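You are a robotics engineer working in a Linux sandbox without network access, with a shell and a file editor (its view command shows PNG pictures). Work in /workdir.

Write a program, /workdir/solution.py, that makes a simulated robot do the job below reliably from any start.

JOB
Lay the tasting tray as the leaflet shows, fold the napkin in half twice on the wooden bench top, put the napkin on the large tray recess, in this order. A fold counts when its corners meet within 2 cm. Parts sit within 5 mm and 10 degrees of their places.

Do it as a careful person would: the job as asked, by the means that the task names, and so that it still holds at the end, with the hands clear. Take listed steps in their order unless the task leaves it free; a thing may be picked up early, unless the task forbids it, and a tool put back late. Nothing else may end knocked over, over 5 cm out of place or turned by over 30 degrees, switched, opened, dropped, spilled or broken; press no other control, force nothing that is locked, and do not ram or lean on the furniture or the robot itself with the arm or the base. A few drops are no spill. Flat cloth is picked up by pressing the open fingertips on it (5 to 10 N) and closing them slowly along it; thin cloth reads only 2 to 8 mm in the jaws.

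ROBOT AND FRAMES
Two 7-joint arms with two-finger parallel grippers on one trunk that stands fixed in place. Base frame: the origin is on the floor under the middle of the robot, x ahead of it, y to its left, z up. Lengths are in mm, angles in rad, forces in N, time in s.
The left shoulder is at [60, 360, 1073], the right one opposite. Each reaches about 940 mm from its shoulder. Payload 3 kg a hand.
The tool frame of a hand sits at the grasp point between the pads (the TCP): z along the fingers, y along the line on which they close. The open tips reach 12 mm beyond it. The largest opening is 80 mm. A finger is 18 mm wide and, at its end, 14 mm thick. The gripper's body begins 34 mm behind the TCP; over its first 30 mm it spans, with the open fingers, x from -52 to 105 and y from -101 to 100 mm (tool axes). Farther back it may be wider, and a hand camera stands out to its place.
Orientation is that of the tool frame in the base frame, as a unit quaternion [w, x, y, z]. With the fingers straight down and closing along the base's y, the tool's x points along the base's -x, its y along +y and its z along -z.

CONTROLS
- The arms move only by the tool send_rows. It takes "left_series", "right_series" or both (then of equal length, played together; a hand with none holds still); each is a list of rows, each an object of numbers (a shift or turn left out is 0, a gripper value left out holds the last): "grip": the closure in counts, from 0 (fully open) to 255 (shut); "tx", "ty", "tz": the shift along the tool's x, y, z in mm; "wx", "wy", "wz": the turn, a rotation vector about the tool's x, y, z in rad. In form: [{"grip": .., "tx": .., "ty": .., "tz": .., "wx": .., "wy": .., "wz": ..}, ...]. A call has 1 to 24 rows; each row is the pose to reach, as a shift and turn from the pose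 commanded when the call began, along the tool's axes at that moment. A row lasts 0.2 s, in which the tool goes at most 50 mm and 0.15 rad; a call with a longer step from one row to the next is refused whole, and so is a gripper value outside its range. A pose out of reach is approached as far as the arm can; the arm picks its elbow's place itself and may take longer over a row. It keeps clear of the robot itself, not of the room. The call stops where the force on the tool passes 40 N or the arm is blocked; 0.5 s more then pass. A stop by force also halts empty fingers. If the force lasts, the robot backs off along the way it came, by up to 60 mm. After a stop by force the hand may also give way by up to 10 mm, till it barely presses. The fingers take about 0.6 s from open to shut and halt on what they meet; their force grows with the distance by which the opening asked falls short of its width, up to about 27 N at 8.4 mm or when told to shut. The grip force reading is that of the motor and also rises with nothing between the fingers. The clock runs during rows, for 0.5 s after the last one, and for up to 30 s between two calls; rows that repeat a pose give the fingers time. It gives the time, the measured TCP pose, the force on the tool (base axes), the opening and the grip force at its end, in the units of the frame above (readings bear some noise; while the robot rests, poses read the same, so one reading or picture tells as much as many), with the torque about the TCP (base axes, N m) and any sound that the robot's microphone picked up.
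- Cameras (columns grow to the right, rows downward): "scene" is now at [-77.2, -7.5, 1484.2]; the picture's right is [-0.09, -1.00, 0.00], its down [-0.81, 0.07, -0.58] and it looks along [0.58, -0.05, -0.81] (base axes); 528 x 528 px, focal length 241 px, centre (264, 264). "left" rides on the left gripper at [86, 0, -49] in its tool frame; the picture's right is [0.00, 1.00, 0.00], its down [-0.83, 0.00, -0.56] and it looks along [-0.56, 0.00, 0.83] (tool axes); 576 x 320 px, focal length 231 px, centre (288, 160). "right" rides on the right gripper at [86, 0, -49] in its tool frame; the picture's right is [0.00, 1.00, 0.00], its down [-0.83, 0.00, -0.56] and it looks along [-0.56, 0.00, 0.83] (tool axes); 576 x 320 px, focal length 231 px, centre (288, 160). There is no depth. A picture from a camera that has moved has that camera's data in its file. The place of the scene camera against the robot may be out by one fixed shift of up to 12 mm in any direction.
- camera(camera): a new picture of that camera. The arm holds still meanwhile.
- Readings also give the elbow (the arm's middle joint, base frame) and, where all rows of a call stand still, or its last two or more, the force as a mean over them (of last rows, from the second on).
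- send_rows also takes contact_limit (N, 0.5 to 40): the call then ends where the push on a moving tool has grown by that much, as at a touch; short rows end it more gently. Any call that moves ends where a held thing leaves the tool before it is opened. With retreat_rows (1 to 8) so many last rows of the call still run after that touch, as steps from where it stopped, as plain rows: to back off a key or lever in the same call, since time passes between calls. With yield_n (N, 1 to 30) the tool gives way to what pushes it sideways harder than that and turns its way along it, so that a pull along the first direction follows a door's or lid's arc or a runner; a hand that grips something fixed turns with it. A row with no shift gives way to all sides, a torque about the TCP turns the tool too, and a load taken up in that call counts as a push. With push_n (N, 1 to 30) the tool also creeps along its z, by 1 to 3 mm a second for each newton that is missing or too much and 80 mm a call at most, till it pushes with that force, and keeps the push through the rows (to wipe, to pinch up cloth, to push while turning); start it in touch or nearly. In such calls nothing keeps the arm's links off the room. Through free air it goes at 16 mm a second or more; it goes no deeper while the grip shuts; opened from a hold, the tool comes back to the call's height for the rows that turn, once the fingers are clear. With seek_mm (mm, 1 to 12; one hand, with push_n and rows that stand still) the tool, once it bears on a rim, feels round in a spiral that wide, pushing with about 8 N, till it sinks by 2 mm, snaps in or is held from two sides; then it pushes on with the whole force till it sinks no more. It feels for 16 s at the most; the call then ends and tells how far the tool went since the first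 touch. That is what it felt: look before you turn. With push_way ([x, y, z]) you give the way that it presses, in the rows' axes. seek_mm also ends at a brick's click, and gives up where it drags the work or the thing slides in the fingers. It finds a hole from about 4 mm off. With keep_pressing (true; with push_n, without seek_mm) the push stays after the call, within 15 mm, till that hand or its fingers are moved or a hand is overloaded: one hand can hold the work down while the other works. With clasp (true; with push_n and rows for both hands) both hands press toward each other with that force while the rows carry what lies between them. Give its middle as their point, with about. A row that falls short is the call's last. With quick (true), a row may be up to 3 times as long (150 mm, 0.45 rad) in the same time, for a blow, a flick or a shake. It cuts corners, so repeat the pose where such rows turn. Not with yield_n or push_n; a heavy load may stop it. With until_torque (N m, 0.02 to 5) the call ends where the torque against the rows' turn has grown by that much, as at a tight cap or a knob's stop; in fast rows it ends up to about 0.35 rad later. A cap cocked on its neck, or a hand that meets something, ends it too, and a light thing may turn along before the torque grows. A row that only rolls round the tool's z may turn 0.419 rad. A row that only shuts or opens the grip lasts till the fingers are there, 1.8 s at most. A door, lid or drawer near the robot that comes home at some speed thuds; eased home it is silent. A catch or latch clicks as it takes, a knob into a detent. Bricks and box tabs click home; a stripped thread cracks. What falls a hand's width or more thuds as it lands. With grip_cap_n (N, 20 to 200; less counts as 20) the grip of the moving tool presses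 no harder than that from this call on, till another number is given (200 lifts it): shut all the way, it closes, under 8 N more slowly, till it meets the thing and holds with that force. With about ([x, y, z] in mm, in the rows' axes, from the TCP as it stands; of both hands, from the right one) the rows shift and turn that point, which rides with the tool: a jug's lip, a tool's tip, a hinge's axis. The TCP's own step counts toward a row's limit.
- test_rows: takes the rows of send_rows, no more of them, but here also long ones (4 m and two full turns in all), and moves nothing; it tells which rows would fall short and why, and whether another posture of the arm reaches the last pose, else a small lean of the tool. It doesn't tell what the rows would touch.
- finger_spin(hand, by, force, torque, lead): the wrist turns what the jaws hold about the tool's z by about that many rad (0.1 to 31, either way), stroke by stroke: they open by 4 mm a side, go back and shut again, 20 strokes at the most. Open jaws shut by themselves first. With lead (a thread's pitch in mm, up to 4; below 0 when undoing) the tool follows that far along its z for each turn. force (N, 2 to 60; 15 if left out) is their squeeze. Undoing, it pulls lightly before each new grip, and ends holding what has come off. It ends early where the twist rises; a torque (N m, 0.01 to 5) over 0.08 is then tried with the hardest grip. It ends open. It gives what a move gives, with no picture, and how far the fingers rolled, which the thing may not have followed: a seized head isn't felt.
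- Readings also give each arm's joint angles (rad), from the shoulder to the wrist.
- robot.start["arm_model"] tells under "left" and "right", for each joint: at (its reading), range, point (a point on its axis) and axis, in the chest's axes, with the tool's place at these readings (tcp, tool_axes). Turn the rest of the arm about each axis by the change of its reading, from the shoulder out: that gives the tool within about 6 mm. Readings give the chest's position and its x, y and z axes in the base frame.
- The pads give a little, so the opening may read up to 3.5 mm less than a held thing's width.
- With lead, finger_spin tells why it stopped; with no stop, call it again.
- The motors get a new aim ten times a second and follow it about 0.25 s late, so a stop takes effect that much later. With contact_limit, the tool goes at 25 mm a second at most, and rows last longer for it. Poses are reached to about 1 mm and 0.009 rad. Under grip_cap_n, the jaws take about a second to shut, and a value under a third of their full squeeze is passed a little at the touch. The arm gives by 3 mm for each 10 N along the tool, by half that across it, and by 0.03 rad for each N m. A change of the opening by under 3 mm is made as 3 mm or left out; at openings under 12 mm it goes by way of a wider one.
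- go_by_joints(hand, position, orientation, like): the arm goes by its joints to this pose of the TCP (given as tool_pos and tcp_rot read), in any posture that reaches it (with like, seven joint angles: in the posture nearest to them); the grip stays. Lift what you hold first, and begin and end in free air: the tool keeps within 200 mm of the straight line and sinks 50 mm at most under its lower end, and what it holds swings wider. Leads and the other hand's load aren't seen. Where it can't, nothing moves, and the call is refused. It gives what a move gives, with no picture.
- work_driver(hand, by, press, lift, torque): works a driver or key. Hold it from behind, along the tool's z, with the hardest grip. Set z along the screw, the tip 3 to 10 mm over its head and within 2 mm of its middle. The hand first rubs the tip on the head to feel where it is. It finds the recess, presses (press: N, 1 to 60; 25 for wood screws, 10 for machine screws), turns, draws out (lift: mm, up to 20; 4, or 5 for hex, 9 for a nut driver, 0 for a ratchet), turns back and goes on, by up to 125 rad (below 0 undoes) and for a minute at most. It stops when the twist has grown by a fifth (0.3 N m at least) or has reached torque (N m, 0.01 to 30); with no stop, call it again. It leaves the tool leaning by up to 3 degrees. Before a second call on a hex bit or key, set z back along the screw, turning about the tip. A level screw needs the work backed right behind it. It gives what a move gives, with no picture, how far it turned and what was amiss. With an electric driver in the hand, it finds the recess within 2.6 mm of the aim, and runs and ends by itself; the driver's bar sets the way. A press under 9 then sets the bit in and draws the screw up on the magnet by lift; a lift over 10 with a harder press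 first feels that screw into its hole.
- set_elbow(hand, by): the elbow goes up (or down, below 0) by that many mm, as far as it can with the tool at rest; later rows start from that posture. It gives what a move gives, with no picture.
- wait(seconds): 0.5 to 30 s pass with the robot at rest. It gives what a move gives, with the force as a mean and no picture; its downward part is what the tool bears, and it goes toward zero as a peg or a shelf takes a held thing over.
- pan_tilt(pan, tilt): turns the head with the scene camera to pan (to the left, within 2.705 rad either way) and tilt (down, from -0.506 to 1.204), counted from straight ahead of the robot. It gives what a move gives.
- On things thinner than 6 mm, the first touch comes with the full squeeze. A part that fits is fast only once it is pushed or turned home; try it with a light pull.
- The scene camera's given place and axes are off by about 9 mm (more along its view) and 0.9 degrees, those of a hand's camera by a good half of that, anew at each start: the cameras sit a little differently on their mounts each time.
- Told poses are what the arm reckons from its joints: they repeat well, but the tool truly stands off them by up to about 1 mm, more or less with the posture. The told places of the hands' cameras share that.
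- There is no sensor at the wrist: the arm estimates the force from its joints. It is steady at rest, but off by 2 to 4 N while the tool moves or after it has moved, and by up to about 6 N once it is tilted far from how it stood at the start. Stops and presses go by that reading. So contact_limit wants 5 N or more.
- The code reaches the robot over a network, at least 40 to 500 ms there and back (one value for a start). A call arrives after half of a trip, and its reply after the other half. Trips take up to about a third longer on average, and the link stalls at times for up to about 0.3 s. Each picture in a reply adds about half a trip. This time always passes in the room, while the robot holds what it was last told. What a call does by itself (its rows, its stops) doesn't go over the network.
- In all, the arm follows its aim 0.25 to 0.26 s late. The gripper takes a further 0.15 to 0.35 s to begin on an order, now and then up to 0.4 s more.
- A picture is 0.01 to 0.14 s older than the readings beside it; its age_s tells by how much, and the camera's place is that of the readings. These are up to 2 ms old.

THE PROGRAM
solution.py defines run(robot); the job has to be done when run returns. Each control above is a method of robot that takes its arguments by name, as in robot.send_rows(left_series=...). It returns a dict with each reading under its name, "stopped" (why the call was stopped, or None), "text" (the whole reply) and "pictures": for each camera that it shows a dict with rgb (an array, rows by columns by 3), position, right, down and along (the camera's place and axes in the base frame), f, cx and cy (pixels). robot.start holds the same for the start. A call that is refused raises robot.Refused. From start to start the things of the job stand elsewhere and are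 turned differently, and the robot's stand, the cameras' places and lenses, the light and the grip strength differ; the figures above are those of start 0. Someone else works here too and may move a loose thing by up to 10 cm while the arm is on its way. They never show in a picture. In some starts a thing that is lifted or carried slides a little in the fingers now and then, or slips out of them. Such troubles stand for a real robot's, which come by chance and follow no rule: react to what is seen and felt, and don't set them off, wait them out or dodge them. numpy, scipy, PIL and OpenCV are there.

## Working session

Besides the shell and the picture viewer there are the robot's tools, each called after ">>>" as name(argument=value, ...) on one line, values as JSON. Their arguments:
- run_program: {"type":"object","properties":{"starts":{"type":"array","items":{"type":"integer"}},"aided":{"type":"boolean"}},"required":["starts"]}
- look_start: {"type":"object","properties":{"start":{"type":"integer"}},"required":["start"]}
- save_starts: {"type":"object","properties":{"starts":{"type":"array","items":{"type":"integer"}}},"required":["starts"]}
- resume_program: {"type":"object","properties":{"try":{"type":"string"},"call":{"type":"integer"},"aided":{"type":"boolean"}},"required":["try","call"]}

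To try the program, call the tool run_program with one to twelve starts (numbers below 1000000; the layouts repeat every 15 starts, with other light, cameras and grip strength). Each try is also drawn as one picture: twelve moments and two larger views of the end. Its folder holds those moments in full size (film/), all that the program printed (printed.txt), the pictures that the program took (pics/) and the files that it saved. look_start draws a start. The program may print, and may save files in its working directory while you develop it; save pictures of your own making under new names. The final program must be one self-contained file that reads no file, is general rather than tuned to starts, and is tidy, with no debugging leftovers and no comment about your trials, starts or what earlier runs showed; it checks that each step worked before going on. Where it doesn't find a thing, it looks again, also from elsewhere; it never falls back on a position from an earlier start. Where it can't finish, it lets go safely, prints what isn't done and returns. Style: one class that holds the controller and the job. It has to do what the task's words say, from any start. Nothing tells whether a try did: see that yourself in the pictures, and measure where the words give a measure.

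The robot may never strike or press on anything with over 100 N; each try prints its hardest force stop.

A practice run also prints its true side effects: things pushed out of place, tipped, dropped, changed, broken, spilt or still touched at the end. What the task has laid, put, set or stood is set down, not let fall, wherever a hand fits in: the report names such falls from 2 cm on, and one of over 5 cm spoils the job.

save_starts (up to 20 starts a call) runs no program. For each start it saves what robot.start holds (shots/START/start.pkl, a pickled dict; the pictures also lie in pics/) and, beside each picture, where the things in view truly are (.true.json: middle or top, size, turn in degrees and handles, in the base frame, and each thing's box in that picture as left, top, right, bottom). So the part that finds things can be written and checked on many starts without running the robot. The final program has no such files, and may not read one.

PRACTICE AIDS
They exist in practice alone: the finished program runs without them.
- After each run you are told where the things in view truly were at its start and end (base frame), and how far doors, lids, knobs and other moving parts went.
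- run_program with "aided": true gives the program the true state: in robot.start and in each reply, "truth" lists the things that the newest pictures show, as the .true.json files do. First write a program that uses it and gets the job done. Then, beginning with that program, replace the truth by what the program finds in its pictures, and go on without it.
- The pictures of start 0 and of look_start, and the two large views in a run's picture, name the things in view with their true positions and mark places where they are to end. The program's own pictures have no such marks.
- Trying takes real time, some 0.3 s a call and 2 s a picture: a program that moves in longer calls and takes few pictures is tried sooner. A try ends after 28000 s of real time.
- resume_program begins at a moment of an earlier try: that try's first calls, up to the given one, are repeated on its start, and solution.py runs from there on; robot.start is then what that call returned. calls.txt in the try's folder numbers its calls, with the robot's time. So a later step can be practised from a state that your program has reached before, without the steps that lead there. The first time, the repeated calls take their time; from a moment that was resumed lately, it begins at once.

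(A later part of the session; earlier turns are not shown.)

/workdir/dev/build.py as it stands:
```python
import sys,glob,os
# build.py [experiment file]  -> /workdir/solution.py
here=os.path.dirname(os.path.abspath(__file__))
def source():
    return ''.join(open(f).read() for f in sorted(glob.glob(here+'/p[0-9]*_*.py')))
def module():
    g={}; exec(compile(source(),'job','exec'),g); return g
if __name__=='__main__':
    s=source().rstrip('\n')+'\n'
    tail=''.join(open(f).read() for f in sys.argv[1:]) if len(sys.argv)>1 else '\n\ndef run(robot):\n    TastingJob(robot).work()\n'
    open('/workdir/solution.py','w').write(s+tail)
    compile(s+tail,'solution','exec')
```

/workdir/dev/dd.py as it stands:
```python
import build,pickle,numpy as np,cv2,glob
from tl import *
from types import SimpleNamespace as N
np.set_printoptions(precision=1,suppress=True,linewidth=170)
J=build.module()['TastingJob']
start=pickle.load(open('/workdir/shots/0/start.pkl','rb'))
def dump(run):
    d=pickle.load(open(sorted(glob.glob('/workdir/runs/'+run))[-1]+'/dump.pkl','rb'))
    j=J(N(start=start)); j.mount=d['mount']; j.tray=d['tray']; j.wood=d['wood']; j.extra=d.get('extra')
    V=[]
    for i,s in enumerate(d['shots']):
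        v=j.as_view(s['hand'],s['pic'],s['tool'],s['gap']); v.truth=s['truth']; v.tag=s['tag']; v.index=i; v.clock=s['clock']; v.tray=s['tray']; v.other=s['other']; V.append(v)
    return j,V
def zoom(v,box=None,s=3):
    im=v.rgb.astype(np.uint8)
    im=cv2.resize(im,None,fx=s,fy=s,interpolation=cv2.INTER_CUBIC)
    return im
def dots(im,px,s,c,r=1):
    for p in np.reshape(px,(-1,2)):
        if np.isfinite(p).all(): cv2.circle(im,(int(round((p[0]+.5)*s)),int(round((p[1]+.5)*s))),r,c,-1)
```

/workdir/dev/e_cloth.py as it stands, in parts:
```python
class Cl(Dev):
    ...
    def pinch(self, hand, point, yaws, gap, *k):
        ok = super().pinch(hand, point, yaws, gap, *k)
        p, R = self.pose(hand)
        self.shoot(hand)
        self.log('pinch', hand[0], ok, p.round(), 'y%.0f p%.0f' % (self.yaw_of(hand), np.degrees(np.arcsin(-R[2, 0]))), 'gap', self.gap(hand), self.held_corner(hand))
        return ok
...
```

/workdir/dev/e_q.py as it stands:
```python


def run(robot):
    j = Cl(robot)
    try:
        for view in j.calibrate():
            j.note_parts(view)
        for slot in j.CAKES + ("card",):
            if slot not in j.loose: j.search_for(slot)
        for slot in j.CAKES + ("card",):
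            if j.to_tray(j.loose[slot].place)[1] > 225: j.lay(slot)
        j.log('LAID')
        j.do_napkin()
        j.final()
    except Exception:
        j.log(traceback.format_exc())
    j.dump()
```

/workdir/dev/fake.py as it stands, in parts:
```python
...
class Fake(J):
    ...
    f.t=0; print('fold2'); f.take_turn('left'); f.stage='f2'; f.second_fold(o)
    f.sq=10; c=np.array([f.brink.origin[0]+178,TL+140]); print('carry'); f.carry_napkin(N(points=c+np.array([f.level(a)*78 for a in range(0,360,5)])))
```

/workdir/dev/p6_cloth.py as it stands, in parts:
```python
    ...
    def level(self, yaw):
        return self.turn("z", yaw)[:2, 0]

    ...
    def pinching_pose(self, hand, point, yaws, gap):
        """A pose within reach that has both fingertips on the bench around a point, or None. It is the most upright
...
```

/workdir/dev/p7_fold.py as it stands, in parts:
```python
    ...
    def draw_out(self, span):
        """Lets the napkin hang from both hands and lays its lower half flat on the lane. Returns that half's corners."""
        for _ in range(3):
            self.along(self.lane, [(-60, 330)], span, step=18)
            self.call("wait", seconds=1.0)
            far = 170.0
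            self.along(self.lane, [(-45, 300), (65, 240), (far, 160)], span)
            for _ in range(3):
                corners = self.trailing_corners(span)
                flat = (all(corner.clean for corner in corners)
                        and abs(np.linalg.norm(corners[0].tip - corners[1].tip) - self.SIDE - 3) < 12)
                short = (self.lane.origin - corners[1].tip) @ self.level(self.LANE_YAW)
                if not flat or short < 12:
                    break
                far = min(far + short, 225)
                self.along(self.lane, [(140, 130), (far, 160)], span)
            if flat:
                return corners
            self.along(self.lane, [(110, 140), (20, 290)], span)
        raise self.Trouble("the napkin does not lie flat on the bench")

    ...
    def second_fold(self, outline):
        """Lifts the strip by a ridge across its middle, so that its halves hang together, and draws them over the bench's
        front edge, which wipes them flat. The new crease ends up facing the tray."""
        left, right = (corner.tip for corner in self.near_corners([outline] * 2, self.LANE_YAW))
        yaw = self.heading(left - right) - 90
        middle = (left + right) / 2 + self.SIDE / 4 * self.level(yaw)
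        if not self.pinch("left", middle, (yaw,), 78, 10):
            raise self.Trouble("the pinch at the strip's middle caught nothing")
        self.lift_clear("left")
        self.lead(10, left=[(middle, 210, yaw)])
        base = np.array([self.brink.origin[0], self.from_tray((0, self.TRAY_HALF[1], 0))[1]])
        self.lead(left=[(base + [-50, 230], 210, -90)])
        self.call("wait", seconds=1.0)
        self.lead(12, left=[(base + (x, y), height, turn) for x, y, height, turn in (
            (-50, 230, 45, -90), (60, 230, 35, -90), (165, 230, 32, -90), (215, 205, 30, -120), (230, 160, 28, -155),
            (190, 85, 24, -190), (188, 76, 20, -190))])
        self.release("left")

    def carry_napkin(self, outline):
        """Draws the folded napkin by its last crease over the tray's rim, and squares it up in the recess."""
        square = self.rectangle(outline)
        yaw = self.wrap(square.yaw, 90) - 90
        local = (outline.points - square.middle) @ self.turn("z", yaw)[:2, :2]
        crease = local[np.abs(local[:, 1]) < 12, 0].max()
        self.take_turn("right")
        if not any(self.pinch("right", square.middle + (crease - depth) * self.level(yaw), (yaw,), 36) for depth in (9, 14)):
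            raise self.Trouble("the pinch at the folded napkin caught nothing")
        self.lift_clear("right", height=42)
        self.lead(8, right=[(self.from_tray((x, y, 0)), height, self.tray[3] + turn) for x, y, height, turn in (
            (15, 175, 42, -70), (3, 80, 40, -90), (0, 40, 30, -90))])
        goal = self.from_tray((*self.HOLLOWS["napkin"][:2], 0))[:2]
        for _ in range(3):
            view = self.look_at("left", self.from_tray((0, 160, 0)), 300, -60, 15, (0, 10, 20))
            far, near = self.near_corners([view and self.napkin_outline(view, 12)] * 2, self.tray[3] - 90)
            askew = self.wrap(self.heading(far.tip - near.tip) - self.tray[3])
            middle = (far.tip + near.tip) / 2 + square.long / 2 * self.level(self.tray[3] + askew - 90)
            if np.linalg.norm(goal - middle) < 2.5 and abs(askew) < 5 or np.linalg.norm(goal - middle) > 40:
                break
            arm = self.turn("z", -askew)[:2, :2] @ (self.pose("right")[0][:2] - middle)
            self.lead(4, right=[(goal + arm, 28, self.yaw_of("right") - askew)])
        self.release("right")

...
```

```bash
cd /workdir/dev && cat p5_lay.py && wc -l p*.py
```

```text
    # ------------------------------------------------------------------ looking round

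    def calibrate(self):
        """Finds the tray and measures on it how the two hand cameras sit on their mounts."""
        self.take_turn("right")
        hollows = list(self.HOLLOWS)
        found = []
        for camera in ((630, -220, 1070), (600, -60, 1070), (640, -400, 1070), (560, -220, 1120)):
            rot = self.facing(0, -15)
            if self.travel("right", np.array(camera) - rot @ self.CAMERA_IN_TOOL, rot):
                view = self.shoot("right")
                found += [(*self.search_tray(view, height), view) for height in (720, 750, 780)]
                if max(match for _, match, _ in found) > 0.62:
                    break
        tray, match, view = max(found, key=lambda entry: entry[1], default=(None, 0, None))
        if match < 0.45:
            raise self.Trouble("the tray is not in sight")
        views = [view]
        tray, _ = self.fit_tray(views, tray, hollows, "right", (8, 4))
        for spot, distance, yaw, pitch in (((-50, -90), 210, 0, -15), ((-20, -90), 200, 80, 0),
                                           ((-20, -90), 190, 0, 5), ((-20, -90), 200, -80, 0)):
            view = self.look_at("right", self.from_tray((*spot, 0), tray), distance, yaw, pitch, (0, 10, 20))
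            if view is not None:
                views.append(view)
                tray, _ = self.fit_tray(views, tray, hollows, "right", (10, 5, 3))
        tray, share = self.fit_tray(views, tray, hollows, "right", (4, 2), pads=True)
        if share < 0.7:
            raise self.Trouble("the tray could not be measured")
        self.tray = tray
        self.learn_wood(views[0])
        self.take_turn("left")
        others = []
        for spot, distance, yaw, pitch in (((-60, 330), 340, 0, -15), ((-30, 150), 290, -30, 12),
                                           ((-40, 170), 230, -70, 10)):
            view = self.look_at("left", self.from_tray((*spot, 0)), distance, yaw, pitch, (0, 8, 16, 24))
            if view is not None:
                others.append(view)
                self.fit_tray(views + others, tray, hollows, "left", (10, 6, 3))
        if not others:
            raise self.Trouble("the left hand cannot look at the tray")
        self.fit_tray(views + others, tray, hollows, "left", (4, 2), pads=True)
        self.learn_wood(others[0])
        for view in views + others:
            view.clear = self.clear_of_fingers(view)
        return [views[0], others[0]]

    def free_hollows(self):
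        return [name for name in self.HOLLOWS if name not in self.laid]

    def move_tray(self, tray):
        """Enters a new place of the tray, which takes along what has been laid on it."""
        tray = np.r_[tray[:2], self.tray[2], tray[3]]
        for part in self.laid.values():
            part.place = self.from_tray(self.to_tray(part.place), tray)
            part.rot = self.turn("z", tray[3] - self.tray[3]) @ part.rot
        self.tray = tray

    def track_tray(self, view):
        """Updates the tray's pose from a picture; tells whether the tray is about where it was."""
        tray, share = self.fit_tray([view], self.tray, self.free_hollows(), reaches=(7, 3, 2))
        if share > 0.6 and np.linalg.norm(tray[:2] - self.tray[:2]) < 12 and abs(tray[3] - self.tray[3]) < 3:
            self.move_tray(tray)
            return True
        return False

    def refind_tray(self):
        """Looks for the tray afresh, in case it has been moved."""
        for distance, pitch in ((330, -12), (300, 0)):
            view = self.look_at("right", self.from_tray((-40, -20, 0)), distance, 0, pitch, (0, 10, 20))
            if view is None:
                continue
            if self.track_tray(view):
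                return
            tray, match = self.search_tray(view, self.tray[2])
            tray, share = self.fit_tray([view], tray, self.free_hollows(), reaches=(8, 4, 2))
            if match > 0.4 and share > 0.6:
                self.move_tray(tray)
                return
        raise self.Trouble("the tray is not in sight")

    def nearer_hand(self, point):
        return "left" if point[1] > 20 else "right"

    def note_parts(self, view):
        """Enters the loose cakes and forks that a picture shows."""
        for name in self.CAKES:
            cake = None if name in self.laid else self.find_cake(view, name)
            if cake is not None and (name not in self.loose or cake.support > self.loose[name].support
                                     or np.linalg.norm(cake.place - self.loose[name].place) > 20):
                self.loose[name] = cake
        slots = [slot for slot in ("inner fork", "outer fork") if slot not in self.laid]
        forks = [fork for fork in self.find_forks(view) if not self.is_laid(fork)]
        known = [self.loose[slot] for slot in slots if slot in self.loose]
        forks += [old for old in known if all(np.linalg.norm(old.place - new.place) > 15 for new in forks)]
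        self.loose.update(zip(slots, forks))

    def is_laid(self, part):
        return any(np.linalg.norm(part.place - other.place) < 12 for other in self.laid.values())

    def search_for(self, slot):
        """Looks over the bench, from one place after another, until the part for this slot is found."""
        last = self.loose.pop(slot, None)
        spots = [self.from_tray((x, y, 0)) for x, y in ((-150, 380), (-150, 150), (-150, -120), (-20, 380),
                                                        (-20, -60), (-150, 520), (-220, 250), (-220, -120))]
        if last is not None:
            spots = [last.place] + sorted(spots, key=lambda spot: np.linalg.norm(spot - last.place))
        elif slot != "card":
            spots.sort(key=lambda spot: abs(spot[1] - self.tray[1] + (100 if "fork" in slot else -150)))
        for spot in spots:
            hand = self.nearer_hand(spot)
            self.take_turn(hand)
            spot = np.r_[spot[:2], self.bench + 20]
            view = self.look_at(hand, spot, 270, 0, 10 if slot == "card" else -12, (0, 10, 20))
            if view is None:
                continue
            if slot == "card":
                card = self.find_card(view, spot, 190)
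                self.loose.update({slot: card} if card is not None else {})
            else:
                self.note_parts(view)
            if slot in self.loose:
                return
        raise self.Trouble(f"the {slot} is not in sight")

    def spot_part(self, view, part):
        """The same part in a new picture, wherever near its last place it now is, or None."""
        if part.kind == "cake":
            return self.find_cake(view, part.name, part.place)
        if part.kind == "card":
            return self.find_card(view, part.place)
        forks = [fork for fork in self.find_forks(view) if not self.is_laid(fork)]
        fork = min(forks, key=lambda fork: np.linalg.norm(fork.place - part.place), default=None)
        if fork is not None and not fork.sure and fork.rot[:, 0] @ part.rot[:, 0] < -0.8:
            fork.rot = fork.rot @ self.turn("z", 180)
        return fork

    LYING_SLACK = {"cake": np.array([8, 8, 5, 7, 7, 20.0]), "fork": np.array([8, 8, 4, 0.3, 4, 20.0]),
                   "card": np.array([8, 8, 3, 0.5, 0.5, 20.0])}

    def inspect(self, slot):
        """Measures a loose part from close by, from two sides."""
        for _ in range(3):
            if slot not in self.loose:
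                self.search_for(slot)
            part = self.loose[slot]
            hand = self.nearer_hand(part.place)
            self.take_turn(hand)
            if part.kind == "card":
                angles = [(self.heading(part.rot[:, 0]) + yaw, 5) for yaw in (-25, 25, 0)]
            else:
                angles = ((-45, -8), (45, -8), (-100, -5), (100, -5), (0, -25))
            sightings = []
            for count, (yaw, pitch) in enumerate(angles):
                view = self.look_at(hand, part.place, 182, yaw, pitch, (0, 12, 24))
                seen = None if view is None else self.spot_part(view, part)
                if seen is not None:
                    sightings = (sightings if np.linalg.norm(seen.place - part.place) < 12 else []) + [(seen, view)]
                    part = self.loose[slot] = max(sightings, key=lambda sighting: sighting[0].support)[0]
                if sum(seen.support > 0.65 for seen, _ in sightings) >= 2 or (count >= 2 and not sightings):
                    break
            views = [view for _, view in sorted(sightings, key=lambda sighting: -sighting[0].support)]
            if len(views) >= 2:
                self.loose[slot] = self.fit_part(part, views[:2], self.LYING_SLACK[part.kind], frame=part.rot)
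                return self.loose[slot]
            if not views:
                self.search_for(slot)
        if slot in self.loose and views:
            return self.loose[slot]
        raise self.Trouble(f"the {slot} could not be measured")

    # ------------------------------------------------------------------ planning a grasp

    def surface_points(self, part):
        half = np.array(self.SHAPES[part.kind][0]) - (0.7 if part.kind == "cake" else 0)
        axes = [np.linspace(-h, h, 2 + int(h / 2.5)) for h in half]
        return part.place + np.array(list(itertools.product(*axes))) @ part.rot.T

    def obstacles(self, without=None, rim=True):
        """Points on all that a hand must keep clear of: the other parts, the leaflet and the tray's rim."""
        parts = [part for slot, part in {**self.loose, **self.laid}.items() if slot != without]
        fixed = [(135 + 0.55 * z, y, z) for z in range(0, 260, 20) for y in range(-150, 451, 20)]
        if rim:
            fixed += [(x, y, 5.0) for x in (-106, 106) for y in range(-210, 211, 6)]
            fixed += [(x, y, 5.0) for y in (-209, 209) for x in range(-108, 109, 6)]
        return np.concatenate([self.from_tray(fixed)] + [self.surface_points(part) for part in parts])

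    def holds(self, part):
        """The ways to hold a part, as (cost, TCP in the part's frame, tool orientation in the part's frame)."""
        if part.kind == "cake":
            options = [(0.25 * z, (0, 0, 6 + z), yaw, pitch) for z in (0, 4, 8, 12) for yaw in (0, 90, 180, 270)
                       for pitch in (0, 8, 16, 24, -8, -16, -24)]
        elif part.kind == "fork":
            options = [(0.05 * abs(x - 26) + yaw / 90, (x, 0, 9.5), yaw, pitch) for x in (33, 29, 27.5, 26, 24.5, 23, 16, 8, 0)
                       for yaw in (0, 180) for pitch in (0, 8, -8)]
        else:
            options = [(0.2 * z, (0, 0, 10 + z), yaw, pitch) for z in (0, 6, 12) for yaw in (90, -90)
                       for pitch in (0, 8, 16, 24, -8, -16, -24)]
        return [(cost + abs(pitch) / 8, np.array(spot, float), self.facing(yaw, pitch)) for cost, spot, yaw, pitch in options]

    @staticmethod
    def tool_for(place, rot, hold):
        """The tool's pose when a part that is held so has this pose."""
        return place + rot @ hold[0], rot @ hold[1]

    WIDTH = {"cake": 41.5, "fork": 11.5, "card": 1.2}
    RELEASE_GAP = {"cake": 48.0, "fork": 16.0, "card": 14.0}
    # The room kept under a carried part, and the height of the plate that it may have to pass.
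    HEADROOM = {"cake": 22.0, "fork": 15.0, "card": 7.0}
    PLATE = 6.5

    def seat(self, slot):
        """The pose of a part that sits in its hollow."""
        kind = "cake" if slot in self.CAKES else slot.split()[-1]
        x, y = self.HOLLOWS[slot][:2]
        part = self.new_part("fork" if kind == "fork" else slot,
                             self.from_tray((x - (27 if kind == "fork" else 0), y, self.STANCE[kind])), self.tray[3])
        return part

    def leaning_card(self, lean, shift):
        """The card's pose when it leans toward the robot on the near edge of its foot, at the slot's near wall."""
        x, y, half, _ = self.HOLLOWS["card"]
        pivot = (x - half + 0.4 + self.TRAY_DEPTH * np.tan(np.radians(lean)) + shift, y, 0.0)
        rot = self.turn("z", self.tray[3]) @ self.turn("y", -lean)
        return self.from_tray(pivot) + rot @ np.array([4.3, 0, self.STANCE["card"]]), rot

    def goals(self, slot, relay):
        """Where a part may be put down, as (cost, place, orientation, lean): its seat, or else
        a spot in the large recess that both hands reach."""
        seat = self.seat(slot)
        if relay:
            spots = ((0, 102),) if seat.kind == "fork" else ((-70, 60), (-70, 100), (-70, 140))
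            return [(abs(yaw) / 60 + y / 15, self.from_tray((x, y, self.STANCE[seat.kind])), self.turn("z", yaw), 0)
                    for x, y in spots for yaw in (range(-180, 180, 30) if seat.kind != "card" else (0, 25, -25))]
        if seat.kind == "card":
            return [((lean - 17) / 4, seat.place, seat.rot, lean) for lean in (17, 21, 25)]
        return [(0.0, seat.place, seat.rot @ self.turn("z", yaw), 0)
                for yaw in ((0, 90, 180, 270) if seat.kind == "cake" else (0,))]

    def reaches(self, hand, place, rot, lift):
        """The joint angles at a pose, if the hand can also rise from there; else None."""
        angles = self.posture(hand, place, rot)
        if angles is None or self.posture(hand, place + lift * self.UP, rot, angles) is None:
            return None
        return angles

    def plan_move(self, slot, hand, relay):
        """The best way for a hand to pick a part up and put it down, or None."""
        part = self.loose[slot]
        tilted = part.kind != "card" and part.rot[2, 2] < np.cos(np.radians(4.5))
        rot = part.rot if tilted else self.turn("z", self.heading(part.rot[:, 0]))
        others, beside_goal = self.obstacles(slot), self.obstacles(slot, rim=False)
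        width = self.WIDTH[part.kind]
        stands = [(0.0, part.place, rot, (5, 8, 14, 22))]
        if part.kind == "card":
            # Far out, the fingers can only come at a slant; they then tip the card onto the near edge of its foot.
            heel, tipped = np.array([4.3, 0, self.STANCE["card"]]), rot @ self.turn("y", -17)
            stands.append((12.0, part.place + (tipped - rot) @ heel, tipped, (46,)))
        options = []
        for (effort, middle, rot, extras), (cost, *hold) in itertools.product(stands, self.holds(part)):
            place, frame = self.tool_for(middle, rot, hold)
            if place[2] - self.hand_depth(frame, boxes=slice(0, 2)) < self.bench + 12:
                continue
            rooms = {width + extra: min(self.clearance(place, frame, width + extra, others), 6) for extra in extras}
            gap = max(rooms, key=lambda gap: rooms[gap] + gap / 6 if rooms[gap] > 0 else -gap)
            room = rooms[gap]
            cost += effort + 0.5 * (6 - room) + (10 if room < 0 else 0) + (3 if gap < width + 6 else 0)
            for extra, there, turned, lean in self.goals(slot, relay):
                end, end_frame = self.tool_for(there, turned, hold)
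                end_frame = self.turn(turned[:, 1], -lean) @ end_frame
< truncated lines 270-410 >
...(ways, key=cost)

    def carry(self, slot, hand, hold, place, rot):
        """Carries a held part to a pose of the tool, close over what is under it so that it cannot fall far."""
        part, (here, frame) = self.loose[slot], self.pose(hand)
        way = self.route(slot, hand, hold, place, rot)
        heights = ndimage.maximum_filter1d([spot[2] for spot, _ in way[:-1]] + [max(place[2], way[-1][0][2])], 5)
        if part.kind == "card":
            # A card that has slid down in the fingers must still clear each later edge.
            heights = np.maximum.accumulate(heights) + np.linspace(0, 8, len(way))
        poses = [(np.r_[spot[:2], height], turned) for (spot, turned), height in zip(way, heights)]
        poses = [((here + poses[0][0]) / 2, frame)] + poses[:-1:2] + poses[-1:]
        for first in range(0, len(poses), 10):
            if not self.follow({hand: poses[first:first + 10]}, step=30) or not self.holding(hand, part):
                raise self.Trouble(f"the {part.name} did not get to its place in the fingers")

    def fork_hold(self, view, part, hold):
        """How a fork lies in the fingers by the hand's own picture, as it may have slid along them."""
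        place, frame = view.tool
        held = self.held_part(view.hand, part, hold)
        fits = [self.fit_part(Record(**{**vars(held), "place": held.place + shift * held.rot[:, 0]}), [view],
                              np.array([8, 0.3, 0.5, 0.2, 1, 0.3]), (4, 2), held.rot) for shift in range(-36, 37, 9)]
        fit = max(fits, key=lambda fit: self.overlap(view, fit))
        slide = (fit.place - held.place) @ held.rot[:, 0]
        return hold if abs(slide) < 3 or fit.support < 0.5 else (hold[0] - [slide, 0, 0], hold[1])

    def overlap(self, view, part):
        """How well a part's shape covers the pixels of its colour."""
        mask = np.zeros(view.clear.shape, np.float32)
        pixels = self.project(view, part.place + self.hull_points(part.kind) @ part.rot.T)
        cv2.fillConvexPoly(mask, cv2.convexHull(np.round(pixels).astype(np.int32)), 1.0)
        return float(np.sum(mask * view.clear * (self.likeness(view, part.name) - 0.4)))

    def put_down(self, slot, hand, plan, relay):
        """Carries a held part to its goal, sets it down there and lets go."""
        part = self.loose[slot]
        turned = self.turn("z", self.tray[3]).T @ plan.goal[1]
        hover = self.HEADROOM[part.kind] + (5 if part.kind != "card" else 25)

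        def target(lift):
            if plan.lean:
                place, rot = self.leaning_card(plan.lean, 2.5)
            else:
                place = plan.goal[0] if relay else self.seat(slot).place
                rot = self.turn("z", self.tray[3]) @ turned
            return self.tool_for(place + lift * rot[:, 2], rot, plan.hold)

        self.carry(slot, hand, plan.hold, *target(hover))
        for _ in range(3):
            view = self.shoot(hand)
            if not self.holding(hand, part):
                raise self.Trouble(f"the {part.name} slipped out of the fingers")
            self.track_tray(view)
            if part.kind == "fork":
                plan.hold = self.fork_hold(view, part, plan.hold)
            if not relay and self.clearance(*target(0), self.WIDTH[part.kind], self.obstacles(slot, rim=False)) < -2:
                return self.put_aside(slot, hand, plan)
            self.settle(hand, *target(hover), within=0.4)
            self.line(hand, *target(1.0 if part.kind == "fork" else -0.5), step=1.3, contact_limit=7)
            here, frame = self.pose(hand)
            upright = self.held_part(hand, part, plan.hold).rot[:, 2]
            early = (here - target(0)[0]) @ upright - (3.0 if plan.lean else 0.0)
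            if early < 5.5 or part.kind == "fork":
                break
            # It touched down too soon: it has slid out along the fingers.
            plan.hold = (plan.hold[0] + (early + 1) * plan.hold[1][:, 2] / plan.hold[1][2, 2], plan.hold[1])
            hover = 9
            self.line(hand, here + hover * upright, frame, step=4)
        if plan.lean:
            # The foot's far edge rests on the slot's far rim: drawn back to the near wall, it drops in.
            here = here + self.turn("z", self.tray[3]) @ [-4.0, 0, 0.3]
            self.line(hand, here, frame, step=0.8)
            self.line(hand, here - 4.5 * upright, frame, step=0.6, contact_limit=7)
        self.set_gap(hand, self.RELEASE_GAP[part.kind])
        here, frame = self.pose(hand)
        self.loose[slot] = self.held_part(hand, part, plan.hold)
        if plan.lean:
            self.loose[slot] = self.seat(slot)
            here = self.tool_for(self.seat(slot).place, self.seat(slot).rot, plan.hold)[0]
            self.line(hand, here, frame, step=3)
        self.line(hand, here + 35 * self.UP, frame, step=8)
        self.line(hand, here + 60 * self.UP, frame)
        return not relay

    def put_aside(self, slot, hand, plan):
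        """Sets a part that cannot be seated as it is held down in the large recess, to be taken afresh."""
        part = self.seat(slot)
        plan.goal, plan.lean = (self.from_tray((-35, 60, self.STANCE[part.kind])), plan.goal[1]), 0
        return self.put_down(slot, hand, plan, True)

    def look_at_seat(self, place, pitch, distance):
        views = [self.look_at("right", place, distance, yaw, pitch, (0, 12, 24)) for yaw in (-25, 25)]
        views = [view for view in views if view is not None]
        if not views or not self.track_tray(views[-1]):
            self.refind_tray()
        return views

    def measure_seated(self, slot, views):
        """A part fitted to the pictures at its hollow, and whether it sits in it."""
        seat = self.seat(slot)
        slack = np.array([8, 8, 2, 8, 8, 10.0]) if seat.kind != "fork" else np.array([8, 8, 3, 1, 6, 10.0])
        part = self.fit_part(seat, views, slack, (6, 3, 2, 2))
        top = self.SHAPES[seat.kind][0][2] * (part.rot[:, 2] - self.UP) * (seat.kind == "cake")
        off = (part.place + top - seat.place) @ seat.rot
        askew = np.degrees(Rotation.from_matrix(seat.rot.T @ part.rot).magnitude())
        seen = part.support > 0.45 or (part.kind == "cake" and part.pearls == len(views) > 0)
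        return part, bool(seen and np.abs(off[:2]).max() < 3.1 and abs(off[2]) < 2.5 and askew < 5.5)

    def check_seated(self, slot):
        """Looks whether a part sits in its hollow, and enters it as laid or loose."""
        self.laid[slot] = self.seat(slot)
        views = self.look_at_seat(self.seat(slot).place, *((12, 190) if slot == "card" else (-5, 170)))
        part, sits = self.measure_seated(slot, views)
        del self.laid[slot]
        self.loose.pop(slot, None)
        (self.laid if sits else self.loose)[slot] = part
        return sits

    def check_tray(self):
        """Looks over all that has been laid, and lays again what no longer sits in its hollow."""
        self.take_turn("right")
        views = self.look_at_seat(self.from_tray((-10, -110, 20)), 5, 235)
        for slot in list(self.laid):
            if not self.measure_seated(slot, views)[1] and not self.check_seated(slot):
                self.lay(slot)

    def let_go(self, hand):
        """Sets down whatever the hand still holds, opens it and lifts it clear."""
        here, frame = self.pose(hand)
        if self.state[hand + "_grasp_force"] > 5 and self.gap(hand) > 0.5:
            self.line(hand, np.r_[here[:2], self.bench + self.hand_depth(frame) + 1], frame, step=5, contact_limit=7)
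        self.set_gap(hand, min(self.gap(hand) + 14, 80))
        here, frame = self.pose(hand)
        self.line(hand, np.r_[here[:2], max(here[2], self.bench + 130)], frame, step=20)
        self.set_gap(hand, 80)

    def lay(self, slot):
        """Brings one part into its hollow, by way of the large recess where one grasp will not do."""
        for _ in range(7):
            self.inspect(slot)
            options = [(self.plan_move(slot, "right", False), "right", False)]
            if options[0][0] is None or options[0][0].tight:
                options += [(self.plan_move(slot, hand, True), hand, True) for hand in self.HANDS]
            options = [option for option in options if option[0] is not None]
            if not options:
                raise self.Trouble(f"the {slot} is out of reach")
            plan, hand, relay = min(options, key=lambda option: (option[0].tight, option[2], option[0].cost))
            if not self.pick(slot, hand, plan):
                continue
            try:
                if self.put_down(slot, hand, plan, relay) and self.check_seated(slot):
                    return
            except self.Trouble:
                self.loose[slot] = self.held_part(hand, self.loose[slot], plan.hold)
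                self.let_go(hand)
                self.take_turn("right")
                self.refind_tray()
        raise self.Trouble(f"the {slot} does not sit in its place")

    def lay_tray(self, views):
        """The leaflet's steps: the four cakes, the card, the two forks."""
        for view in views:
            self.note_parts(view)
        for slot in self.CAKES + ("card",):
            if slot not in self.loose:
                self.search_for(slot)
        while cakes := [name for name in self.CAKES if name not in self.laid]:
            plans = {name: self.plan_move(name, "right", False) for name in cakes if name in self.loose}
            # Those at the back go first, as they are not to be carried over the others.
            self.lay(min(cakes, key=lambda name: (plans[name].cost if plans.get(name) else 20) - self.HOLLOWS[name][0] / 12))
        for slot in ("card", "inner fork", "outer fork"):
            self.lay(slot)
        self.check_tray()

    39 p0_head.py
   204 p1_motion.py
    98 p2_vision.py
   114 p3_tray.py
   286 p4_parts.py
   583 p5_lay.py
   247 p6_cloth.py
   249 p7_fold.py
  1820 total
```

```bash
cd /workdir/dev && cat > t_r.py <<'E'
from fake import *
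f=Fake('027_start7')
for y in (60,90,120,150):
    row=[]
    for yaw in (-60,-70,-80,-90,-100,-110):
        best=None
        for x in range(660,830,10):
            p=f.pinching_pose('right',np.array([x,y]),(yaw,),36)
            if p is not None: best=(x,round(np.degrees(np.arcsin(-p[1][2,0]))))
        row.append(best)
    print(y,row)
E
python3 t_r.py
```

```text
60 [(730, 0), (740, -14), (760, -30), (780, -35), (790, -30), (810, -35)]
90 [(710, 0), (720, -7), (740, -22), (760, -30), (780, -35), (790, -35)]
120 [(690, 0), (710, -22), (730, -30), (750, -35), (760, -30), (770, -35)]
150 [(670, -7), (690, -22), (710, -30), (730, -35), (750, -35), (750, -35)]
```

```bash
cd /workdir/dev && python3 - <<'E'
s=open('p7_fold.py').read()
s=s.replace("""(165, 230, 32, -90), (215, 205, 30, -120), (230, 160, 28, -155),
            (190, 85, 24, -190), (188, 76, 20, -190))])""","""(160, 230, 32, -90), (208, 205, 30, -120), (220, 160, 28, -155),
            (180, 85, 24, -190), (178, 76, 20, -190))])""")
s=s.replace("""        if not any(self.pinch("right", square.middle + (crease - depth) * self.level(yaw), (yaw,), 36) for depth in (9, 14)):""","""        if not any(self.pinch("right", square.middle + (crease - depth) * self.level(yaw), yaw - np.arange(0, 41, 10), 36)
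                   for depth in (9, 14)):""")
open('p7_fold.py','w').write(s)
E
sed -i 's/f.brink.origin\[0\]+178,TL+140/f.brink.origin[0]+178,TL+145/' fake.py
python3 build.py && python3 fake.py 027_start7 027_start1 027_start5 027_start14 2>&1 | cut -c1-170
```

```text
027_start7 lane [703.6 280.7] [551.6 180.7] TL 45
fold1 260
fold1 400
fold2
carry
027_start1 lane [713.2 275. ] [567.2 175. ] TL 52
fold1 260
fold1 400
fold2
carry
027_start5 lane [719.8 160.5] [547.8  60.5] TL -75
fold1 260
  UNREACH left [960. 154. 892.] yaw -73 lean 43
  UNREACH left [980. 140. 901.] yaw -69 lean 50
  UNREACH left [960. 154. 892.] yaw -73 lean 43
  UNREACH left [980. 140. 901.] yaw -69 lean 50
  UNREACH left [958. 156. 891.] yaw -72 lean 45
fold1 400
fold2
carry
027_start14 lane [713.7 231.9] [555.7 131.9] TL -2
fold1 260
  UNREACH left [974. 211. 900.] yaw -71 lean 50
  UNREACH left [974. 211. 900.] yaw -71 lean 50
fold1 400
fold2
carry
```

```bash
cd /workdir/dev && sed -i 's/far = min(far + short, 225)/far = min(far + short, 212)/' p7_fold.py && python3 build.py e_log.py e_cloth.py e_q.py
```

```text
(no output)
```

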